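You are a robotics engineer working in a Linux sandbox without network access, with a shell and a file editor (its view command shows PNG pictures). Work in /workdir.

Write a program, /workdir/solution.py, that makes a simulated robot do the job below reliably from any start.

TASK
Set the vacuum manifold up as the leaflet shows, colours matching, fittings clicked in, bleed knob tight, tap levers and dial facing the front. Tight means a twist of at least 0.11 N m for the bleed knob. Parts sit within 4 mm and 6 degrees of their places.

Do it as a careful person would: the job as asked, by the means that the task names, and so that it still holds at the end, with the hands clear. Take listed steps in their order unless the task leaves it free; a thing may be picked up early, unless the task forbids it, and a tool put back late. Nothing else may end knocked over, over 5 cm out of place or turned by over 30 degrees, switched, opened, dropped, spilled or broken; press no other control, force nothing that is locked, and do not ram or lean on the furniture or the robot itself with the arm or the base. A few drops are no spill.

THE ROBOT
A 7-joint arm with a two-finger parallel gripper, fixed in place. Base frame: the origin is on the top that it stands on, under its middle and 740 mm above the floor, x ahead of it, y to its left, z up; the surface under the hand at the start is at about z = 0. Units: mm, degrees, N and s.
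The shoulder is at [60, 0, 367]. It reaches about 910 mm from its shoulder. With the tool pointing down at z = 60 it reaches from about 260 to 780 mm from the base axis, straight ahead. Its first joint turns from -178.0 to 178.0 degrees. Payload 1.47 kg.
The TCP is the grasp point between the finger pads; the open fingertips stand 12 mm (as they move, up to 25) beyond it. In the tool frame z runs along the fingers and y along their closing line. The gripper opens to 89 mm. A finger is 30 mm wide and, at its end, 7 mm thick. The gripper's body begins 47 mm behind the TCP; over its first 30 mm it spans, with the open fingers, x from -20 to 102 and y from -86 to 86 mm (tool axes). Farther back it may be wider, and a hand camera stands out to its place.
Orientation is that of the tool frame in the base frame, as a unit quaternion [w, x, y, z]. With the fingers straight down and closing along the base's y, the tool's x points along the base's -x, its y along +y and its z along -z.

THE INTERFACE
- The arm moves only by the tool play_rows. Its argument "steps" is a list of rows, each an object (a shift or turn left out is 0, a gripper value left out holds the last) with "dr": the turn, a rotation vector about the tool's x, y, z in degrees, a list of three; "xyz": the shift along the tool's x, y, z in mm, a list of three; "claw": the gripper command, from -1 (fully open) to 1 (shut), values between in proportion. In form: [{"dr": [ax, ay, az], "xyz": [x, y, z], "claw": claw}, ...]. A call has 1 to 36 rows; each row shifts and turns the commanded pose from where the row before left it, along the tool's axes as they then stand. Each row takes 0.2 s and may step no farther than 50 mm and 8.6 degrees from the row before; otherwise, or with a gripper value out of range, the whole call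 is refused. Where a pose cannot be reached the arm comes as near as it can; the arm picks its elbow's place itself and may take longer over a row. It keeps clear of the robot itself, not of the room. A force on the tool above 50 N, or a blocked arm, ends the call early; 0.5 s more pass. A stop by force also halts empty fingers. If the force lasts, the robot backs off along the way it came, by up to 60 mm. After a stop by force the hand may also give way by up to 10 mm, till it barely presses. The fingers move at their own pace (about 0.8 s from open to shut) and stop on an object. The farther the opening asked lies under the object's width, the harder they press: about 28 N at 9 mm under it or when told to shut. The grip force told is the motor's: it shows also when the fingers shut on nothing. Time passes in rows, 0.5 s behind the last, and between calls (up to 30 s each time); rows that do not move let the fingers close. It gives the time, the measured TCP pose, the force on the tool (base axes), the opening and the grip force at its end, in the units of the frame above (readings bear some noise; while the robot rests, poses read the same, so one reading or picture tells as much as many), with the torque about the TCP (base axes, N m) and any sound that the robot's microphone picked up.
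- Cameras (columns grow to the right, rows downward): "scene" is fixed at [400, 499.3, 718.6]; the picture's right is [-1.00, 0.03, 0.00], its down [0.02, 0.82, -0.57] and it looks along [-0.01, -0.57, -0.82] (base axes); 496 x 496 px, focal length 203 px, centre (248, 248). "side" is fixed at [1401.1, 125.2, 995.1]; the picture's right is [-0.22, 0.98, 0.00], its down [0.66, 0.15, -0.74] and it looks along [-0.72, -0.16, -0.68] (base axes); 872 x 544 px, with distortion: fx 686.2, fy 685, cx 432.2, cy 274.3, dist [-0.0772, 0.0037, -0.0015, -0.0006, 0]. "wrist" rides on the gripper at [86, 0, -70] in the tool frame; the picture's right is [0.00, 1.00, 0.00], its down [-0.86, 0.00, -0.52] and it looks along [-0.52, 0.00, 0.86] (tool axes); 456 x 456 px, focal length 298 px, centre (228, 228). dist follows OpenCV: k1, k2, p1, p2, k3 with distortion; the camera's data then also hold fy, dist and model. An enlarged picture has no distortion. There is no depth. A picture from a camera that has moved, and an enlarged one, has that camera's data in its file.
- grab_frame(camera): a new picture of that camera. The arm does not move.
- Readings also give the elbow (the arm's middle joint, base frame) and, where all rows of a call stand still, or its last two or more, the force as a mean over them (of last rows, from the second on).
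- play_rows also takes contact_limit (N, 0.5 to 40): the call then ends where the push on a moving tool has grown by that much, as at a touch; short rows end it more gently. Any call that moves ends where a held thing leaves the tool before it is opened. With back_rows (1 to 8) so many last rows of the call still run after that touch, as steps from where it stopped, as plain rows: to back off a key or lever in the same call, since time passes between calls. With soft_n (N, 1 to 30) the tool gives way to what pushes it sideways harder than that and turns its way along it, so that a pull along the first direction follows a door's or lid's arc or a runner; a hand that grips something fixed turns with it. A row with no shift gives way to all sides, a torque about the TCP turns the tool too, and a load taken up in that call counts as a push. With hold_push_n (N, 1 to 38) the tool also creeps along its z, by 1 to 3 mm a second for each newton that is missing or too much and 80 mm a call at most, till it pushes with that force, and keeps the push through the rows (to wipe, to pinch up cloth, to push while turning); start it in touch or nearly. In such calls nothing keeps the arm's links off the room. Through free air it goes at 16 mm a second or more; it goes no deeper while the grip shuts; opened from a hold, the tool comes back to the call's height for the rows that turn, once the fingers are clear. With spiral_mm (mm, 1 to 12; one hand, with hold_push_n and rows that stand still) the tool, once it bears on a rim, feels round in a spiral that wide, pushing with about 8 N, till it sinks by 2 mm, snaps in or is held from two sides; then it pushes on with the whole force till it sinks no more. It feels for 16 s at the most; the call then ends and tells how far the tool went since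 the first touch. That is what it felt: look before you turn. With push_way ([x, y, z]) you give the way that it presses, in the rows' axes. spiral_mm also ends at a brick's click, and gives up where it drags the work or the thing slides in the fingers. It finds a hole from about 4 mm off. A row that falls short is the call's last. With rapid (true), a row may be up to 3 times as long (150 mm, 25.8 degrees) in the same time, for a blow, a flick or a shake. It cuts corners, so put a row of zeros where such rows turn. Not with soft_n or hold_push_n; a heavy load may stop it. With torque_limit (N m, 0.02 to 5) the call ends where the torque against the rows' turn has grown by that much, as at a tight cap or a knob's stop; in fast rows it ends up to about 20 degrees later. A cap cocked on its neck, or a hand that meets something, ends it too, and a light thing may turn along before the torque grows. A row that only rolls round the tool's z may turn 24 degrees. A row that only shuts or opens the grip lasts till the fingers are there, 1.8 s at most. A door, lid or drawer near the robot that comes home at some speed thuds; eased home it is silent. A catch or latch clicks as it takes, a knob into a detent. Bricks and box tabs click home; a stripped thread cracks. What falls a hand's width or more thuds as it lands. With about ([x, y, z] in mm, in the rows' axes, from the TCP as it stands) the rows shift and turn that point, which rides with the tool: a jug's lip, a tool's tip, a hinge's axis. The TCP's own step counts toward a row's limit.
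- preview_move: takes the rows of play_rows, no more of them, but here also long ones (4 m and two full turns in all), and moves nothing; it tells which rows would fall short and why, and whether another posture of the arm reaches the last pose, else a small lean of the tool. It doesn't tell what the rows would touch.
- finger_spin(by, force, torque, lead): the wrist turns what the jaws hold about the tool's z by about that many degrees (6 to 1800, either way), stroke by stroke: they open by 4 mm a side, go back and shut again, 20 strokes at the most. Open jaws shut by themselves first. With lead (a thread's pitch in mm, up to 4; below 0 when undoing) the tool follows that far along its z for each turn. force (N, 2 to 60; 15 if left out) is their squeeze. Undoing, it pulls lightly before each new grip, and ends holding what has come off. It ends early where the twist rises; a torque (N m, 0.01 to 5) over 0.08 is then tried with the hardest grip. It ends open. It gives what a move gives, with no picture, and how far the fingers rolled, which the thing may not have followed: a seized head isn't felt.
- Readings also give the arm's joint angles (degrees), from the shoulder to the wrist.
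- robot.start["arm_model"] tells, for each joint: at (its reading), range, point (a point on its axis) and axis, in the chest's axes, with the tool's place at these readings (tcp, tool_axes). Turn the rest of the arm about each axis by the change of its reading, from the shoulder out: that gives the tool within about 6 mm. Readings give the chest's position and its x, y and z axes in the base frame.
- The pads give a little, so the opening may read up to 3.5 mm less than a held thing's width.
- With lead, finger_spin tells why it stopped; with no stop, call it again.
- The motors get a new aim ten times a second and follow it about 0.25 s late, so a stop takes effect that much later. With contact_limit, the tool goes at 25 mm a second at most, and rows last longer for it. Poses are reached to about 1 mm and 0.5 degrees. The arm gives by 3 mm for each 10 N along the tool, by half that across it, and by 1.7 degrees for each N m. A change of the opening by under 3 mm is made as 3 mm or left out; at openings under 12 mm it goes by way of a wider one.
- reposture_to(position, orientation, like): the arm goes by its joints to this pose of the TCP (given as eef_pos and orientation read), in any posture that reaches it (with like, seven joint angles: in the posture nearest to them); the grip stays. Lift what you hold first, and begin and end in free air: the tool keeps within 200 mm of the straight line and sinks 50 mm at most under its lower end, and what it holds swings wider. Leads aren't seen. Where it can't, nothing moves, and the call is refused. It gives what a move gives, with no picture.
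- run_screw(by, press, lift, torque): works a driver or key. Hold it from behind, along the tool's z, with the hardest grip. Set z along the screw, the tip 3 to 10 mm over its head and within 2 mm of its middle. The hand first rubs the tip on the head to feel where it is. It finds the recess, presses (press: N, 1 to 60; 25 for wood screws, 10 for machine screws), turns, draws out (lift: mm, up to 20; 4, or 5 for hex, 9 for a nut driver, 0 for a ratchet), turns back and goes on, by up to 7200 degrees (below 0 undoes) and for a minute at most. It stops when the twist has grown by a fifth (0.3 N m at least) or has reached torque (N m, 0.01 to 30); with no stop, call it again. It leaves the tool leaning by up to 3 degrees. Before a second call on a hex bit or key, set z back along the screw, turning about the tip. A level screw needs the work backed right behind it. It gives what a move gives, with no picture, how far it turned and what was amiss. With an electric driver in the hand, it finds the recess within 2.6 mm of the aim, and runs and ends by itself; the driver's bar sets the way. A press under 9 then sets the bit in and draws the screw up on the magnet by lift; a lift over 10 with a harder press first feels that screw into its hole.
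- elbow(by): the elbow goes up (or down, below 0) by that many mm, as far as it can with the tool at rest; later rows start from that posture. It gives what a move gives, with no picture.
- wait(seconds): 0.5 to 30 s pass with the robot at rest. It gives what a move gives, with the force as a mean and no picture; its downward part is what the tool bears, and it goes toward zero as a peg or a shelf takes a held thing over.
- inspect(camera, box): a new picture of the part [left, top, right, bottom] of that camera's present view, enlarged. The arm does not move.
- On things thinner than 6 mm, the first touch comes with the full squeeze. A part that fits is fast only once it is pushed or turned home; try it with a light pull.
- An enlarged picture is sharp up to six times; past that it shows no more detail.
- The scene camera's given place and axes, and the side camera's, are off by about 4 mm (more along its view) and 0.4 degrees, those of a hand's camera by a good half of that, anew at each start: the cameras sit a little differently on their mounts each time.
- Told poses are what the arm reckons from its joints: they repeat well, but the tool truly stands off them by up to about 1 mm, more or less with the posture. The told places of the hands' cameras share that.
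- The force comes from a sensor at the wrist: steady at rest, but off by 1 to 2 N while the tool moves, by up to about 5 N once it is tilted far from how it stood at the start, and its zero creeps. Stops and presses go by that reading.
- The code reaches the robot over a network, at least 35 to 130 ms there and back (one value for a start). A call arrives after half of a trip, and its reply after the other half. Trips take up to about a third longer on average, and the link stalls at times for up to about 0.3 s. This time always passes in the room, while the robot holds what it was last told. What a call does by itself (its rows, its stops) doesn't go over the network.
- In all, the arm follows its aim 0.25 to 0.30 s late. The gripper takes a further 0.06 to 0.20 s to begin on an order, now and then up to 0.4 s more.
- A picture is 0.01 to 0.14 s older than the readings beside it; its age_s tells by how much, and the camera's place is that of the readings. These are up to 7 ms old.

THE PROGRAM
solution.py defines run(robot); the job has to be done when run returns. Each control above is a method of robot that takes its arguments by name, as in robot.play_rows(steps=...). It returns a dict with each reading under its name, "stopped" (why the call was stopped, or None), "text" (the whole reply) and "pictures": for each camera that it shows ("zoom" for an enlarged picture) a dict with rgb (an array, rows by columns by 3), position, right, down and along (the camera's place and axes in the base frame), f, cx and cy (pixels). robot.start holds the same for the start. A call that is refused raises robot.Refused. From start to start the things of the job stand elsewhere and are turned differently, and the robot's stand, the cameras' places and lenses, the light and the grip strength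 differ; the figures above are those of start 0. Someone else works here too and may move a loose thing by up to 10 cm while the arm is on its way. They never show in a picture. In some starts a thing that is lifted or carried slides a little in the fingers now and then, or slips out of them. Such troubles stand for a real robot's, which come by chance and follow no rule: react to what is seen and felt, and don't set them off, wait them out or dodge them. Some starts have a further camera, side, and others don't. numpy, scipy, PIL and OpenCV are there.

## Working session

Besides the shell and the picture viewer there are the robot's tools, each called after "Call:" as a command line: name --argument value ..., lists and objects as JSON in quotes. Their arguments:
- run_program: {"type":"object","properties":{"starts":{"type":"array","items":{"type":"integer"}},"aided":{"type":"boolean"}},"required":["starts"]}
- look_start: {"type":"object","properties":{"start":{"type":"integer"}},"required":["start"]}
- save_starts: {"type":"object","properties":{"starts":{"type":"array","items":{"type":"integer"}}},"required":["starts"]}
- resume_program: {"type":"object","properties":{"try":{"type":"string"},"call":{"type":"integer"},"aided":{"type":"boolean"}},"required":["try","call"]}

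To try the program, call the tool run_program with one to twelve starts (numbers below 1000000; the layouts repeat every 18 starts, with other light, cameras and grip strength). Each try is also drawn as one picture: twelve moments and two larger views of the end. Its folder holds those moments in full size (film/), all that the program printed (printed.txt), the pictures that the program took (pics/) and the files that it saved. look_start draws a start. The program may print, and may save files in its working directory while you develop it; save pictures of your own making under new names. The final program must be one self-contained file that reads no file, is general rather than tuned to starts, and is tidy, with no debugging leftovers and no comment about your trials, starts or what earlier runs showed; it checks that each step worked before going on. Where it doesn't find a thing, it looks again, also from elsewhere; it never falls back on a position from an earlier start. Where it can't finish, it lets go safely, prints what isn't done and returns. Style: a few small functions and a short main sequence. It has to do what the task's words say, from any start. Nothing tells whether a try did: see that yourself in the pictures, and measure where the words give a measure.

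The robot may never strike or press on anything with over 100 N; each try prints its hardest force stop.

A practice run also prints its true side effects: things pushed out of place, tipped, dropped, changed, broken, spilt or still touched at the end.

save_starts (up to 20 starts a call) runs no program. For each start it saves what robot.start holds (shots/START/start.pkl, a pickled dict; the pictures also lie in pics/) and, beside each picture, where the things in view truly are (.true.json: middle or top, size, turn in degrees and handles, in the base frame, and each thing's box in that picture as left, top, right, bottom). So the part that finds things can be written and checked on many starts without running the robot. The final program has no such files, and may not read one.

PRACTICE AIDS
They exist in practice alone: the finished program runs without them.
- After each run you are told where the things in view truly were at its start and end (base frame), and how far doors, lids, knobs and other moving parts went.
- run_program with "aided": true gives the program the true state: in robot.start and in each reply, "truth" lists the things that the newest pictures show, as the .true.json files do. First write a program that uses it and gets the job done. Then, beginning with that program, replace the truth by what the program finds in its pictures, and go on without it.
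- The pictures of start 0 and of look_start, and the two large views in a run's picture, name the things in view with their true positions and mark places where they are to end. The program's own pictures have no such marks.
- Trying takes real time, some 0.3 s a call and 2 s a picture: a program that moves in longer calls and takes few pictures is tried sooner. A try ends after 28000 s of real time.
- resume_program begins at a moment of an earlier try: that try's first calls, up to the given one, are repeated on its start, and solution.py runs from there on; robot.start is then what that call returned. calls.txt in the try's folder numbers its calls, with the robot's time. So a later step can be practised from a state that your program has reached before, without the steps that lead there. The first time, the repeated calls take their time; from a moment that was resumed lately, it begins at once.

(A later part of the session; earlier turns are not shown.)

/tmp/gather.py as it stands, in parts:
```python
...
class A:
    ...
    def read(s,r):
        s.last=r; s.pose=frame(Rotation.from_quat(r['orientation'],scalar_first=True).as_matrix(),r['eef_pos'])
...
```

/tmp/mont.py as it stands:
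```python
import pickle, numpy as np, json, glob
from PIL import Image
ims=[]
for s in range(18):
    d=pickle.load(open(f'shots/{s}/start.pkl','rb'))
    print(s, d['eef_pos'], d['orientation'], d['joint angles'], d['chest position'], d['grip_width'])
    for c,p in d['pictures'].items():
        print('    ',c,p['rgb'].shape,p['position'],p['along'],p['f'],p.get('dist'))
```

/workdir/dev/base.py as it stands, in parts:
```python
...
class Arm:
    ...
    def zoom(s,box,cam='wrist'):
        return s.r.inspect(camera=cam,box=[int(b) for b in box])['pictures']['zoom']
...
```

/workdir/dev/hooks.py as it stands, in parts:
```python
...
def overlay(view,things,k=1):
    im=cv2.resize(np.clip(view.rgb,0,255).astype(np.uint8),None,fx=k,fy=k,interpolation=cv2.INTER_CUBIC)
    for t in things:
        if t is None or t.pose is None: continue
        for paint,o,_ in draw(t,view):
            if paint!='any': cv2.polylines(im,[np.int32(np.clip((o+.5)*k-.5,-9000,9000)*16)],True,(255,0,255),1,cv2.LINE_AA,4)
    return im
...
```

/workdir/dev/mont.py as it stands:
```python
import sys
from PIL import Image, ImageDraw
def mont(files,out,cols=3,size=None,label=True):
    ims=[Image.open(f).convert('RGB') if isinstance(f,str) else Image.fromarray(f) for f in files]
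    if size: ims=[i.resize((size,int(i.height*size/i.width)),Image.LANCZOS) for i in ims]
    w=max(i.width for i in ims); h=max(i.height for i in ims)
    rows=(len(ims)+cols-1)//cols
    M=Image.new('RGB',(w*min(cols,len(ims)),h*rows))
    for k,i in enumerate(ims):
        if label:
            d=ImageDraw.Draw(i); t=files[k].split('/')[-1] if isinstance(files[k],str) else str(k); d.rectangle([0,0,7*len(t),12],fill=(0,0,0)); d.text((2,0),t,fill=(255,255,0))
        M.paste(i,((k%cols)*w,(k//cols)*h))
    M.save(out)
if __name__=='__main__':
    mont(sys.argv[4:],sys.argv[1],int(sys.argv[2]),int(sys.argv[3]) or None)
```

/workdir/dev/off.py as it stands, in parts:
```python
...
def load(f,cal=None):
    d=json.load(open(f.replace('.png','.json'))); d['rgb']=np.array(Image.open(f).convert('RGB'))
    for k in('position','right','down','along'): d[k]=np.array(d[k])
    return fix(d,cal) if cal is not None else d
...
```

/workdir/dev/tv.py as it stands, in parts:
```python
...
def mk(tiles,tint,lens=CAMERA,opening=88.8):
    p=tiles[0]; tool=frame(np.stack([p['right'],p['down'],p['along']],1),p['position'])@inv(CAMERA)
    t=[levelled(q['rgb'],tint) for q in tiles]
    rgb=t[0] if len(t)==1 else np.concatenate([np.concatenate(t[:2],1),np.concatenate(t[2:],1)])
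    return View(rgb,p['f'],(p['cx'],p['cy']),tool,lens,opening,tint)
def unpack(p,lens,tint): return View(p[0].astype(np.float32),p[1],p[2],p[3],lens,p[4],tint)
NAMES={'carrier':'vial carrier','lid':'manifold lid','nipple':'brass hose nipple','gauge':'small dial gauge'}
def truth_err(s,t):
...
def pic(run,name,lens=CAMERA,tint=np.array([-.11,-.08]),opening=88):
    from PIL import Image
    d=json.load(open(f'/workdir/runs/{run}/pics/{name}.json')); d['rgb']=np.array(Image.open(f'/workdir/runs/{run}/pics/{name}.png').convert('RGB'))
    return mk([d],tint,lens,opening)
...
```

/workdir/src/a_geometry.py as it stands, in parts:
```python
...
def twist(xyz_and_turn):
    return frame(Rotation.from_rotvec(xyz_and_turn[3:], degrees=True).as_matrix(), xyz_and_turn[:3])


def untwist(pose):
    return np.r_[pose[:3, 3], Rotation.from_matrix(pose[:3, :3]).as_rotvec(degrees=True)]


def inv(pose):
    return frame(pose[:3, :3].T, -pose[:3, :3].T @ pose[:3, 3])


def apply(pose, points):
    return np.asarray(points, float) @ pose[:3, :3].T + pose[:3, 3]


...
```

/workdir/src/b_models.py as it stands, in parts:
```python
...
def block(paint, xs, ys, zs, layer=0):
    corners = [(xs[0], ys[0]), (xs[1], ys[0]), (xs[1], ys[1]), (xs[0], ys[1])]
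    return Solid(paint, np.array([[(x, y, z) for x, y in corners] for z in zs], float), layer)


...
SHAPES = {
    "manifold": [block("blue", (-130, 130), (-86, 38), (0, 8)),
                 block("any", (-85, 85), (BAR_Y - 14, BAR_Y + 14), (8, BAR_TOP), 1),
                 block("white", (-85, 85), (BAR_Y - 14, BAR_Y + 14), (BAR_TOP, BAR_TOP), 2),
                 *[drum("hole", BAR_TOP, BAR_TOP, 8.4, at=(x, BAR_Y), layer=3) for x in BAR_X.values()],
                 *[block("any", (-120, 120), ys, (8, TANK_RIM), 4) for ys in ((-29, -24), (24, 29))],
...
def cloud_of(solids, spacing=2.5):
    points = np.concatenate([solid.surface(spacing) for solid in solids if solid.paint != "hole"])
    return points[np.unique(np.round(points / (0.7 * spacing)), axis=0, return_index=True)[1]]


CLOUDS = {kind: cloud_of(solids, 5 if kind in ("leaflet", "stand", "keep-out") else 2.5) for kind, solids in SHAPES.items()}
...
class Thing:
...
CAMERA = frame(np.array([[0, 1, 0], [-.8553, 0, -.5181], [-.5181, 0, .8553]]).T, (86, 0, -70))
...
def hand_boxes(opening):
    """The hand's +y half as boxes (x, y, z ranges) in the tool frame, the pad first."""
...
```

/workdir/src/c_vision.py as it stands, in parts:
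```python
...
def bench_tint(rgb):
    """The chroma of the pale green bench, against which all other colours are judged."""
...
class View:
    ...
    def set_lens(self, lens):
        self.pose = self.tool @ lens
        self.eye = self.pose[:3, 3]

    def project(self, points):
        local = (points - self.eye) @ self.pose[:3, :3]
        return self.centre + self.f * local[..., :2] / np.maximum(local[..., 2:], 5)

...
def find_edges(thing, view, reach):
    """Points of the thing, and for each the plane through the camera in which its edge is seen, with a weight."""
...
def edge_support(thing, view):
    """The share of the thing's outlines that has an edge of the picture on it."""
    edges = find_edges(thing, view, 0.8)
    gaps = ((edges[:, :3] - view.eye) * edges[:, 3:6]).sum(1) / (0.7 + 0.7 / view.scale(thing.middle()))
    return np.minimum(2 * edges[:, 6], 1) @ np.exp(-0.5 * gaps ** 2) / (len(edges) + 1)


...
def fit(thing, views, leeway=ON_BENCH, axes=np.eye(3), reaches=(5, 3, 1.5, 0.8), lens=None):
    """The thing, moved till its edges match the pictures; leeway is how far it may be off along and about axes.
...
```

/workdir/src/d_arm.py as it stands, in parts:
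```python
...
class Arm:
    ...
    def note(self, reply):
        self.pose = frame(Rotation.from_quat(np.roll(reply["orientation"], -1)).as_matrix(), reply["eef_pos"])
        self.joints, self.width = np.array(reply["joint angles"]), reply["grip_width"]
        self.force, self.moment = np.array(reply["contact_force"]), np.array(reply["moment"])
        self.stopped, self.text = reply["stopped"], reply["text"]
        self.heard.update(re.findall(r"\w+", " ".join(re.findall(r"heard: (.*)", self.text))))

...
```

View /tmp/m.png

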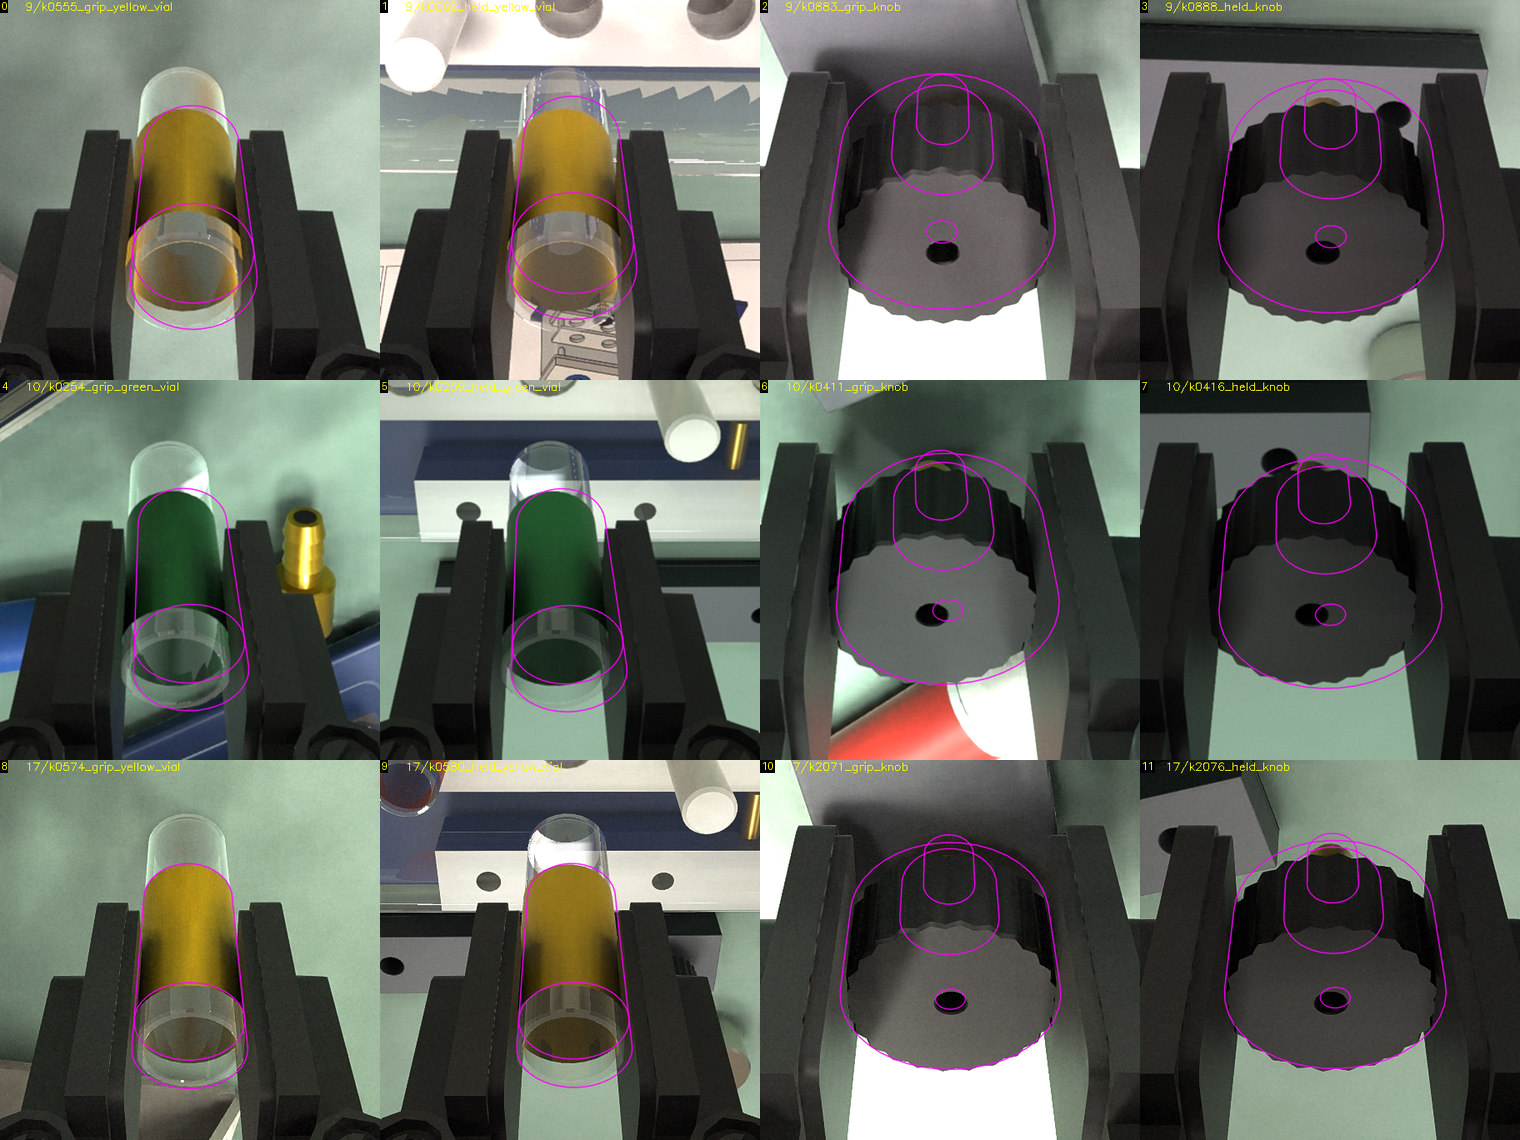

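Call:
save_starts --starts '[18,19,20,21,22,23,24,25,26,27,28,29,30,31,32,33,34,35,36,37]'

```text
shots/18: start.pkl, pics/000_scene.true.json, pics/000_wrist.true.json, pics/000_side.true.json
shots/19: start.pkl, pics/000_scene.true.json, pics/000_wrist.true.json, pics/000_side.true.json
shots/20: start.pkl, pics/000_scene.true.json, pics/000_wrist.true.json, pics/000_side.true.json
shots/21: start.pkl, pics/000_scene.true.json, pics/000_wrist.true.json, pics/000_side.true.json
shots/22: start.pkl, pics/000_scene.true.json, pics/000_wrist.true.json, pics/000_side.true.json
shots/23: start.pkl, pics/000_scene.true.json, pics/000_wrist.true.json, pics/000_side.true.json
shots/24: start.pkl, pics/000_scene.true.json, pics/000_wrist.true.json, pics/000_side.true.json
shots/25: start.pkl, pics/000_scene.true.json, pics/000_wrist.true.json, pics/000_side.true.json
shots/26: start.pkl, pics/000_scene.true.json, pics/000_wrist.true.json, pics/000_side.true.json
shots/27: start.pkl, pics/000_scene.true.json, pics/000_wrist.true.json, pics/000_side.true.json
shots/28: start.pkl, pics/000_scene.true.json, pics/000_wrist.true.json, pics/000_side.true.json
shots/29: start.pkl, pics/000_scene.true.json, pics/000_wrist.true.json, pics/000_side.true.json
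shots/30: start.pkl, pics/000_scene.true.json, pics/000_wrist.true.json, pics/000_side.true.json
shots/31: start.pkl, pics/000_scene.true.json, pics/000_wrist.true.json, pics/000_side.true.json
shots/32: start.pkl, pics/000_scene.true.json, pics/000_wrist.true.json, pics/000_side.true.json
shots/33: start.pkl, pics/000_scene.true.json, pics/000_wrist.true.json, pics/000_side.true.json
shots/34: start.pkl, pics/000_scene.true.json, pics/000_wrist.true.json, pics/000_side.true.json
shots/35: start.pkl, pics/000_scene.true.json, pics/000_wrist.true.json, pics/000_side.true.json
shots/36: start.pkl, pics/000_scene.true.json, pics/000_wrist.true.json, pics/000_side.true.json
shots/37: start.pkl, pics/000_scene.true.json, pics/000_wrist.true.json, pics/000_side.true.json
```

Call:
save_starts --starts '[38,39,40,41,42,43,44,45,46,47,48,49,50,51,52,53,54,55,56,57]'

```text
shots/38: start.pkl, pics/000_scene.true.json, pics/000_wrist.true.json, pics/000_side.true.json
shots/39: start.pkl, pics/000_scene.true.json, pics/000_wrist.true.json, pics/000_side.true.json
shots/40: start.pkl, pics/000_scene.true.json, pics/000_wrist.true.json, pics/000_side.true.json
shots/41: start.pkl, pics/000_scene.true.json, pics/000_wrist.true.json, pics/000_side.true.json
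shots/42: start.pkl, pics/000_scene.true.json, pics/000_wrist.true.json, pics/000_side.true.json
shots/43: start.pkl, pics/000_scene.true.json, pics/000_wrist.true.json, pics/000_side.true.json
shots/44: start.pkl, pics/000_scene.true.json, pics/000_wrist.true.json, pics/000_side.true.json
shots/45: start.pkl, pics/000_scene.true.json, pics/000_wrist.true.json, pics/000_side.true.json
shots/46: start.pkl, pics/000_scene.true.json, pics/000_wrist.true.json, pics/000_side.true.json
shots/47: start.pkl, pics/000_scene.true.json, pics/000_wrist.true.json, pics/000_side.true.json
shots/48: start.pkl, pics/000_scene.true.json, pics/000_wrist.true.json, pics/000_side.true.json
shots/49: start.pkl, pics/000_scene.true.json, pics/000_wrist.true.json, pics/000_side.true.json
shots/50: start.pkl, pics/000_scene.true.json, pics/000_wrist.true.json, pics/000_side.true.json
shots/51: start.pkl, pics/000_scene.true.json, pics/000_wrist.true.json, pics/000_side.true.json
shots/52: start.pkl, pics/000_scene.true.json, pics/000_wrist.true.json, pics/000_side.true.json
shots/53: start.pkl, pics/000_scene.true.json, pics/000_wrist.true.json, pics/000_side.true.json
shots/54: start.pkl, pics/000_scene.true.json, pics/000_wrist.true.json, pics/000_side.true.json
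shots/55: start.pkl, pics/000_scene.true.json, pics/000_wrist.true.json, pics/000_side.true.json
shots/56: start.pkl, pics/000_scene.true.json, pics/000_wrist.true.json, pics/000_side.true.json
shots/57: start.pkl, pics/000_scene.true.json, pics/000_wrist.true.json, pics/000_side.true.json
```

```bash
cd /workdir; ls runs/029_start10/pics | head -14; cat runs/029_start10/pics/$(ls runs/029_start10/pics | grep zoom.json | head -1); rm -f /tmp/m.png; python3 - <<'E'
exec(open('/workdir/dev/tv.py').read())
ims=[]
for run in('029_start9','029_start10'):
    d=pickle.load(open(sorted(glob.glob(f'runs/{run}/k*stock*'))[0],'rb')); v=unpack(d['views'][2],d['lens'],d['tint'])
    im=np.uint8(np.clip(v.rgb,0,255)).copy(); print(im.shape,v.opening)
    for s in(1,-1):
        for xs,ys,zs in hand_boxes(88.8)[:2]:
            c=v.project(apply(v.tool,block('any',xs,s*ys,zs).rings.reshape(-1,3)))
            for p in c: cv2.circle(im,np.int32(p*16),16,(255,0,255),-1,cv2.LINE_AA,4)
    ims.append(im[400:750])
mont(ims,'/tmp/m.png',1,1400)
E
```

```text
000_scene.json
000_scene.png
000_side.json
000_side.png
000_wrist.json
000_wrist.png
006_zoom.json
006_zoom.png
007_zoom.json
007_zoom.png
008_zoom.json
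008_zoom.png
009_zoom.json
009_zoom.png
{"position": [536.7, 59.0, 599.6], "right": [0.1215, -0.9926, -0.0024], "down": [-0.9827, -0.1207, 0.1399], "along": [-0.1391, -0.0147, -0.9902], "f": 596.1, "cx": 456.0, "cy": 456.0, "age_s": 0.085}(912, 912, 3) 88.8
(912, 912, 3) 88.8
```

View /tmp/m.png

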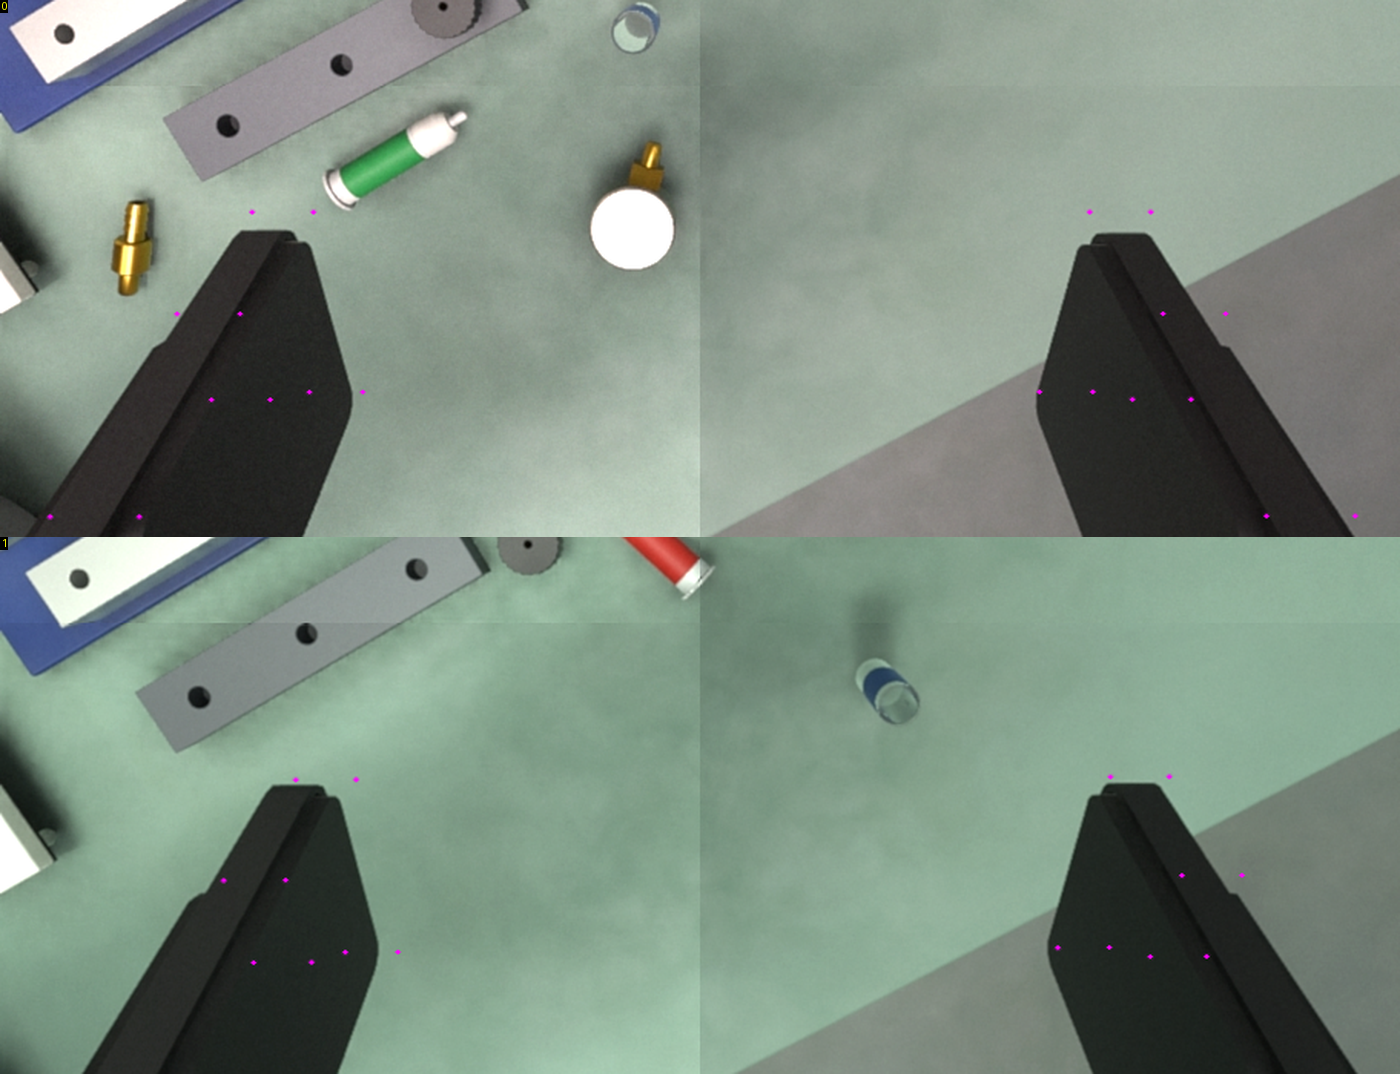

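```bash
cd /workdir; cat > /tmp/t5.py <<'E'
exec(open('/workdir/dev/tv.py').read())
from scipy.optimize import least_squares
V=[]
for n in range(58):
    s=pickle.load(open(f'shots/{n}/start.pkl','rb')); p=s['pictures']['wrist']
    if n<3 or 'dist' in p: print(n,{k:v for k,v in p.items() if k in('f','cx','cy','dist','fy')},p['rgb'].shape,s['grip_width'])
    tint=bench_tint(p['rgb'])
    if 'dist' in p: continue
    v=mk([p],tint if tint is not None else np.array([-.12,-.15])); v.fingers[:]=0; V.append((n,v,s['grip_width']))
print(len(V),'f range',min(v.f for _,v,_ in V),max(v.f for _,v,_ in V),set(w for *_,w in V))
def shape(d):
    x0,x1,y0,y1,z1=d
    SHAPES['fingers']=[block('black',(x0,x1),s*np.array((y0,y1)),(-10,z1)) for s in(1,-1)]; CLOUDS['fingers']=cloud_of(SHAPES['fingers'])
def cal(v):
    lens=CAMERA.copy(); v.set_lens(lens); t=Thing('fingers',pose=v.tool)
    fit(t,[v],(.01,)*6,reaches=(6,4,2,1,.6,.6),lens=lens); return untwist(inv(CAMERA)@lens),edge_support(t,v)
d=np.array([-14,15,44.4,52.5,11.5])
def cost(d):
    shape(d); r=[cal(v) for _,v,_ in V]; return np.array([a for a,b in r]),np.array([b for a,b in r])
for it in range(5):
    L,S=cost(d); print(d,'mean',L.mean(0),'sd',L.std(0),'sup',S.mean().round(2),S.min().round(2))
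    # residual per edge with the nominal lens: solve dims by Gauss-Newton on mean gaps
    rows=[]
    for (n,v,_),l in zip(V,L):
        v.set_lens(CAMERA@twist(l)); e=find_edges(Thing('fingers',pose=v.tool),v,1.5); e=e[e[:,6]>.3]
        P=apply(inv(v.tool),e[:,:3]); Nn=e[:,3:6]@v.tool[:3,:3]
        Nn=Nn@twist(l)[:3,:3].T@np.eye(3) if False else Nn
        v2=CAMERA@twist(l-L.mean(0)); Nn=(e[:,3:6]@v.pose[:3,:3])@v2[:3,:3].T
        gap=((P-v2[:3,3])*Nn).sum(1)
        J=np.c_[Nn[:,0]*(abs(P[:,0]-d[0])<.01),Nn[:,0]*(abs(P[:,0]-d[1])<.01),Nn[:,1]*np.sign(P[:,1])*(abs(abs(P[:,1])-d[2])<.01),Nn[:,1]*np.sign(P[:,1])*(abs(abs(P[:,1])-d[3])<.01),Nn[:,2]*(abs(P[:,2]-d[4])<.01)]
        rows.append(np.c_[J,gap][P[:,2]>-9.9])
    R=np.concatenate(rows); w=1/(1+(R[:,5]/.8)**2); W=np.diag([.01,.01,30,.01,.01])
    d=d-np.linalg.solve((R[:,:5].T*w)@R[:,:5]+W*100+np.eye(5),(R[:,:5].T*w)@R[:,5])
for (n,v,_),l,s in zip(V,L,S):
    if n in(0,9,10,15,17): print(n,l,s)
mont([overlay(v,[Thing('fingers',pose=v.tool)],3)[700:1200] for n,v,_ in V[:4]],'/tmp/m.png',1,1100)
E
rm -f /tmp/m.png; python3 /tmp/t5.py; grep -h stock runs/029*/printed.txt
```

```text
0 {'f': 298.0, 'cx': 228.0, 'cy': 228.0} (456, 456, 3) 88.8
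1 {'f': 298.0, 'cx': 228.0, 'cy': 228.0} (456, 456, 3) 88.8
2 {'f': 298.0, 'cx': 228.0, 'cy': 228.0} (456, 456, 3) 88.7
58 f range 298.0 298.0 {88.8, 89.0, 88.7, 88.9}
[-14.   15.   44.4  52.5  11.5] mean [-0.11 -0.16  0.16  0.09 -0.02 -0.01] sd [1.02 1.28 2.85 0.07 0.07 0.13] sup 0.64 0.59
[-14.06  15.12  44.4   52.24  11.09] mean [-0.07  0.09 -0.15  0.08 -0.03 -0.01] sd [1.03 1.27 2.87 0.07 0.07 0.13] sup 0.64 0.59
[-14.06  15.15  44.4   52.16  11.04] mean [-0.05  0.11 -0.17  0.07 -0.04 -0.01] sd [1.04 1.27 2.88 0.07 0.08 0.13] sup 0.64 0.58
[-14.06  15.16  44.39  52.14  11.03] mean [-0.04  0.11 -0.16  0.07 -0.04 -0.01] sd [1.04 1.27 2.88 0.06 0.08 0.13] sup 0.64 0.58
[-14.05  15.16  44.39  52.13  11.02] mean [-0.04  0.11 -0.16  0.07 -0.04 -0.01] sd [1.04 1.27 2.88 0.06 0.08 0.13] sup 0.64 0.58
0 [-0.27  0.33 -0.8   0.08 -0.08 -0.11] 0.6002580816991446
9 [ 0.83  1.75  1.54  0.02 -0.08 -0.13] 0.5941395403220544
10 [-1.61 -0.28 -1.12  0.13 -0.04  0.1 ] 0.6561071234363277
15 [ 0.49 -1.61 -1.74  0.1   0.05  0.17] 0.6523750909901022
17 [-1.08 -2.3   2.83  0.16 -0.06  0.16] 0.6431166947875528
stock [] lens [-5.77  0.42 -0.68  0.26  0.85  0.06]
stock [] lens [ 0.02 -2.15 -2.33 -0.08  0.24  0.02]
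stock [] lens [-1.19 -2.63  2.43 -0.04 -0.06  0.05]
stock ['red vial', 'green vial'] lens [-0.42  4.41  2.18  0.34  0.11 -0.  ]
```

```bash
cd /workdir; cat > /tmp/t6.py <<'E'
exec(open('/workdir/dev/tv.py').read())
import os
ims=[]
for run in('029_start10','029_start9','029_start15','029_start17'):
    d=pickle.load(open(sorted(glob.glob(f'runs/{run}/k*stock*'))[0],'rb'))
    names=sorted(f[:-5] for f in os.listdir(f'runs/{run}/pics') if f.endswith('zoom.json'))
    J=[json.load(open(f'runs/{run}/pics/{n}.json')) for n in names[:14]]
    sel=[n for n,j in zip(names,J) if abs(j['f']-596.1)>1 or j['cx'] not in(0,456.)][:5]
    vs=[pic(run,n,d['lens'],d['tint']) for n in sel]; m=Thing('manifold',pose=d['pose'])
    print(run,sel)
    for v,n in zip(vs,sel):
        f=fit(m,[v],(3,3,.05,.02,.02,1),reaches=(3,1.5,.8)); print('  ',v.eye.round(),(f.pose-m.pose)[:3,3],'%.2f %.2f'%(edge_support(m,v),edge_support(f,v)),json.load(open(f'runs/{run}/pics/{n}.json'))['age_s'])
    if run in('029_start10',): ims+=[overlay(v,[m]) for v in vs]
mont(ims,'/tmp/m.png',3)
E
rm -f /tmp/m.png; python3 /tmp/t6.py
```

```text
029_start10 ['011_zoom', '016_zoom', '019_zoom', '027_zoom']
   [396. 224. 454.] [-0.06  0.03  0.  ] 0.86 0.86 0.091
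   [406. 179. 262.] [ 0.18 -0.06 -0.  ] 0.92 0.91 0.07
   [401. 139. 355.] [-0.75 -0.02 -0.  ] 0.84 0.88 0.074
   [394. 179. 262.] [ 0.25 -0.02  0.  ] 0.82 0.83 0.074
029_start9 ['011_zoom', '016_zoom', '025_zoom']
   [342. 216. 453.] [-0.14  0.01 -0.  ] 0.79 0.79 0.127
   [346. 185. 260.] [0.14 0.02 0.  ] 0.91 0.91 0.116
   [344. 175. 258.] [0.03 0.05 0.  ] 0.83 0.83 0.136
029_start15 ['011_zoom', '016_zoom', '025_zoom']
   [350. 268. 456.] [-0.02  0.    0.01] 0.85 0.85 0.039
   [348. 224. 262.] [ 0.02 -0.   -0.  ] 0.97 0.97 0.038
   [347. 228. 263.] [ 0.03 -0.   -0.  ] 0.90 0.90 0.037
029_start17 ['011_zoom', '016_zoom', '025_zoom']
   [297. 266. 451.] [-0.01  0.    0.01] 0.84 0.84 0.035
   [299. 223. 257.] [-0.01 -0.   -0.  ] 0.96 0.96 0.052
   [295. 225. 258.] [-0.   -0.01  0.  ] 0.87 0.87 0.055
```

View /tmp/m.png

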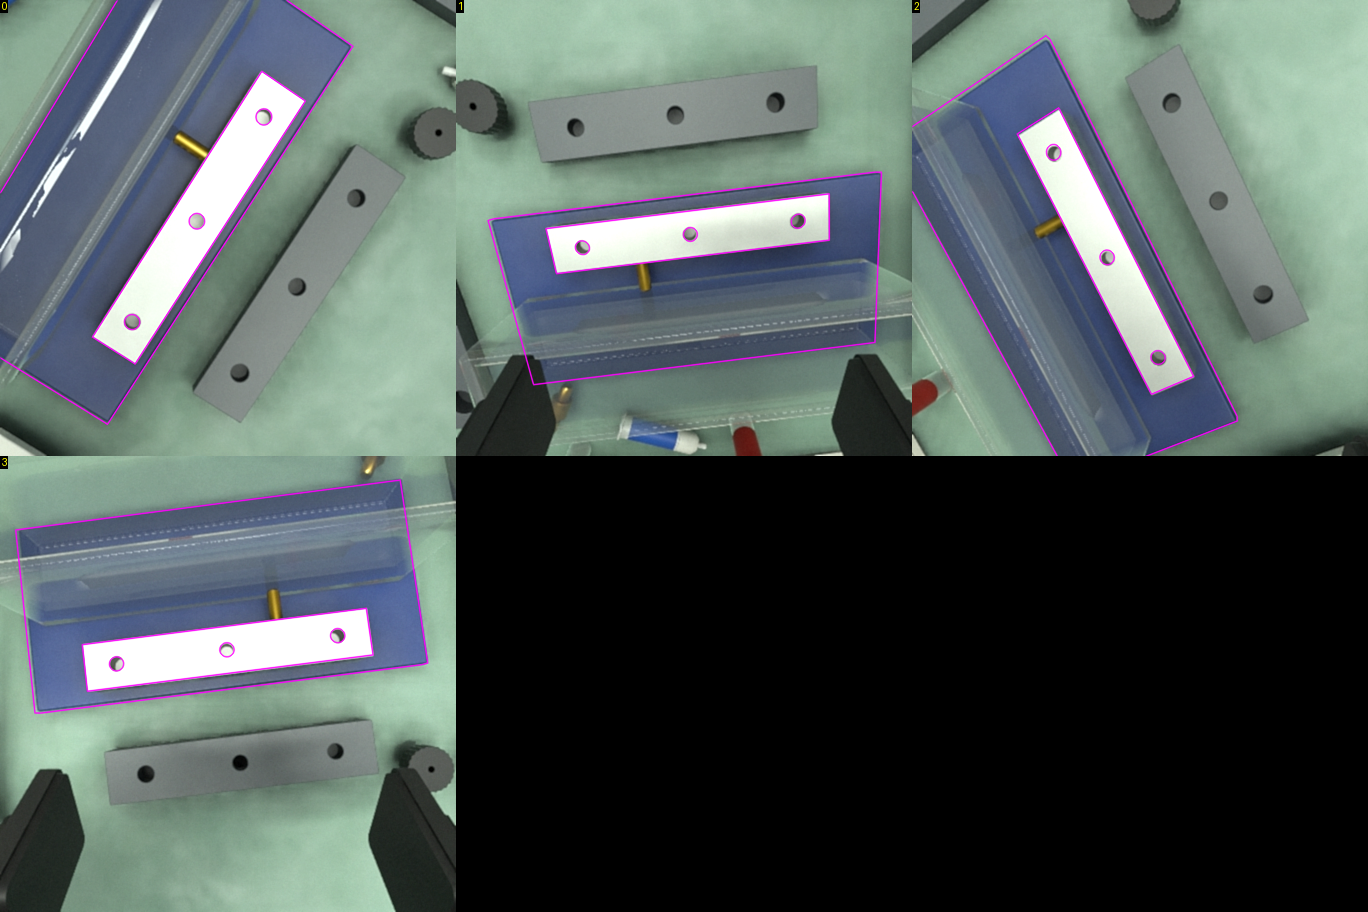

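```bash
cd /workdir; python3 - <<'E'
import json,glob,numpy as np
for run in('029_start10','029_start9'):
    fs=sorted(glob.glob(f'runs/{run}/pics/*zoom.json'))[:24]; prev=None
    for f in fs:
        j=json.load(open(f)); print(f[-13:-10],j['position'],j['along'],j['age_s']) if run=='029_start10' else 0
E
head -40 runs/029_start10/calls.txt | cut -c1-120
```

```text
006 [536.7, 59.0, 599.6] [-0.1391, -0.0147, -0.9902] 0.085
007 [536.7, 58.9, 599.5] [-0.1394, -0.0148, -0.9902] 0.078
008 [536.7, 58.9, 599.5] [-0.1394, -0.0151, -0.9902] 0.071
009 [536.7, 58.9, 599.5] [-0.1393, -0.0152, -0.9902] 0.088
011 [399.0, 219.2, 453.6] [-0.1184, -0.0774, -0.9899] 0.091
016 [400.2, 179.5, 260.9] [0.0126, 0.3057, -0.9521] 0.07
019 [398.7, 134.1, 352.8] [-0.1198, 0.3164, -0.941] 0.074
027 [400.0, 178.4, 261.0] [-0.0211, 0.0407, -0.999] 0.074
029 [153.2, 247.7, 429.2] [0.1195, -0.0823, -0.9894] 0.088
030 [153.3, 247.8, 429.1] [0.1186, -0.0827, -0.9895] 0.081
031 [153.3, 247.8, 429.2] [0.1181, -0.0827, -0.9896] 0.088
032 [153.6, 247.8, 429.2] [0.1175, -0.0827, -0.9896] 0.081
034 [377.3, 112.2, 429.2] [-0.0165, -0.1425, -0.9897] 0.082
035 [377.2, 112.4, 429.1] [-0.0164, -0.1428, -0.9896] 0.075
036 [377.1, 112.5, 429.1] [-0.0163, -0.143, -0.9896] 0.101
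037 [377.1, 112.6, 429.1] [-0.0162, -0.1431, -0.9896] 0.084
040 [595.9, 111.0, 428.8] [-0.0848, -0.1163, -0.9896] 0.07
041 [595.8, 111.0, 428.6] [-0.0841, -0.1162, -0.9897] 0.097
042 [595.6, 110.7, 429.1] [-0.0832, -0.1164, -0.9897] 0.08
043 [595.6, 110.7, 429.4] [-0.0823, -0.1164, -0.9898] 0.073
046 [774.0, 239.0, 429.1] [-0.1324, -0.0615, -0.9893] 0.084
047 [773.9, 238.9, 429.1] [-0.1324, -0.0615, -0.9893] 0.077
048 [773.9, 238.9, 429.1] [-0.1324, -0.0616, -0.9893] 0.07
049 [773.9, 238.9, 429.1] [-0.1324, -0.0615, -0.9893] 0.097
1 0.8 s play_rows
2 2.5 s reposture_to
3 4.2 s reposture_to
4 5.9 s reposture_to
5 6.0 s inspect
6 6.0 s inspect
7 6.1 s inspect
8 6.1 s inspect
9 8.5 s reposture_to
10 8.5 s inspect
11 10.3 s reposture_to
12 12.1 s reposture_to
13 13.8 s reposture_to
14 13.8 s inspect
15 15.4 s reposture_to
16 16.8 s reposture_to
17 16.9 s inspect
18 18.6 s reposture_to
19 20.1 s reposture_to
20 21.7 s reposture_to
21 23.2 s reposture_to
22 24.8 s reposture_to
23 24.9 s inspect
24 27.1 s reposture_to
25 27.1 s inspect
26 27.2 s inspect
27 27.2 s inspect
28 27.3 s inspect
29 29.5 s reposture_to
30 29.5 s inspect
31 29.6 s inspect
32 29.6 s inspect
33 29.7 s inspect
34 31.4 s reposture_to
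35 31.4 s inspect
36 31.5 s inspect
37 31.6 s inspect
38 31.6 s inspect
39 33.2 s reposture_to
40 35.3 s reposture_to
```

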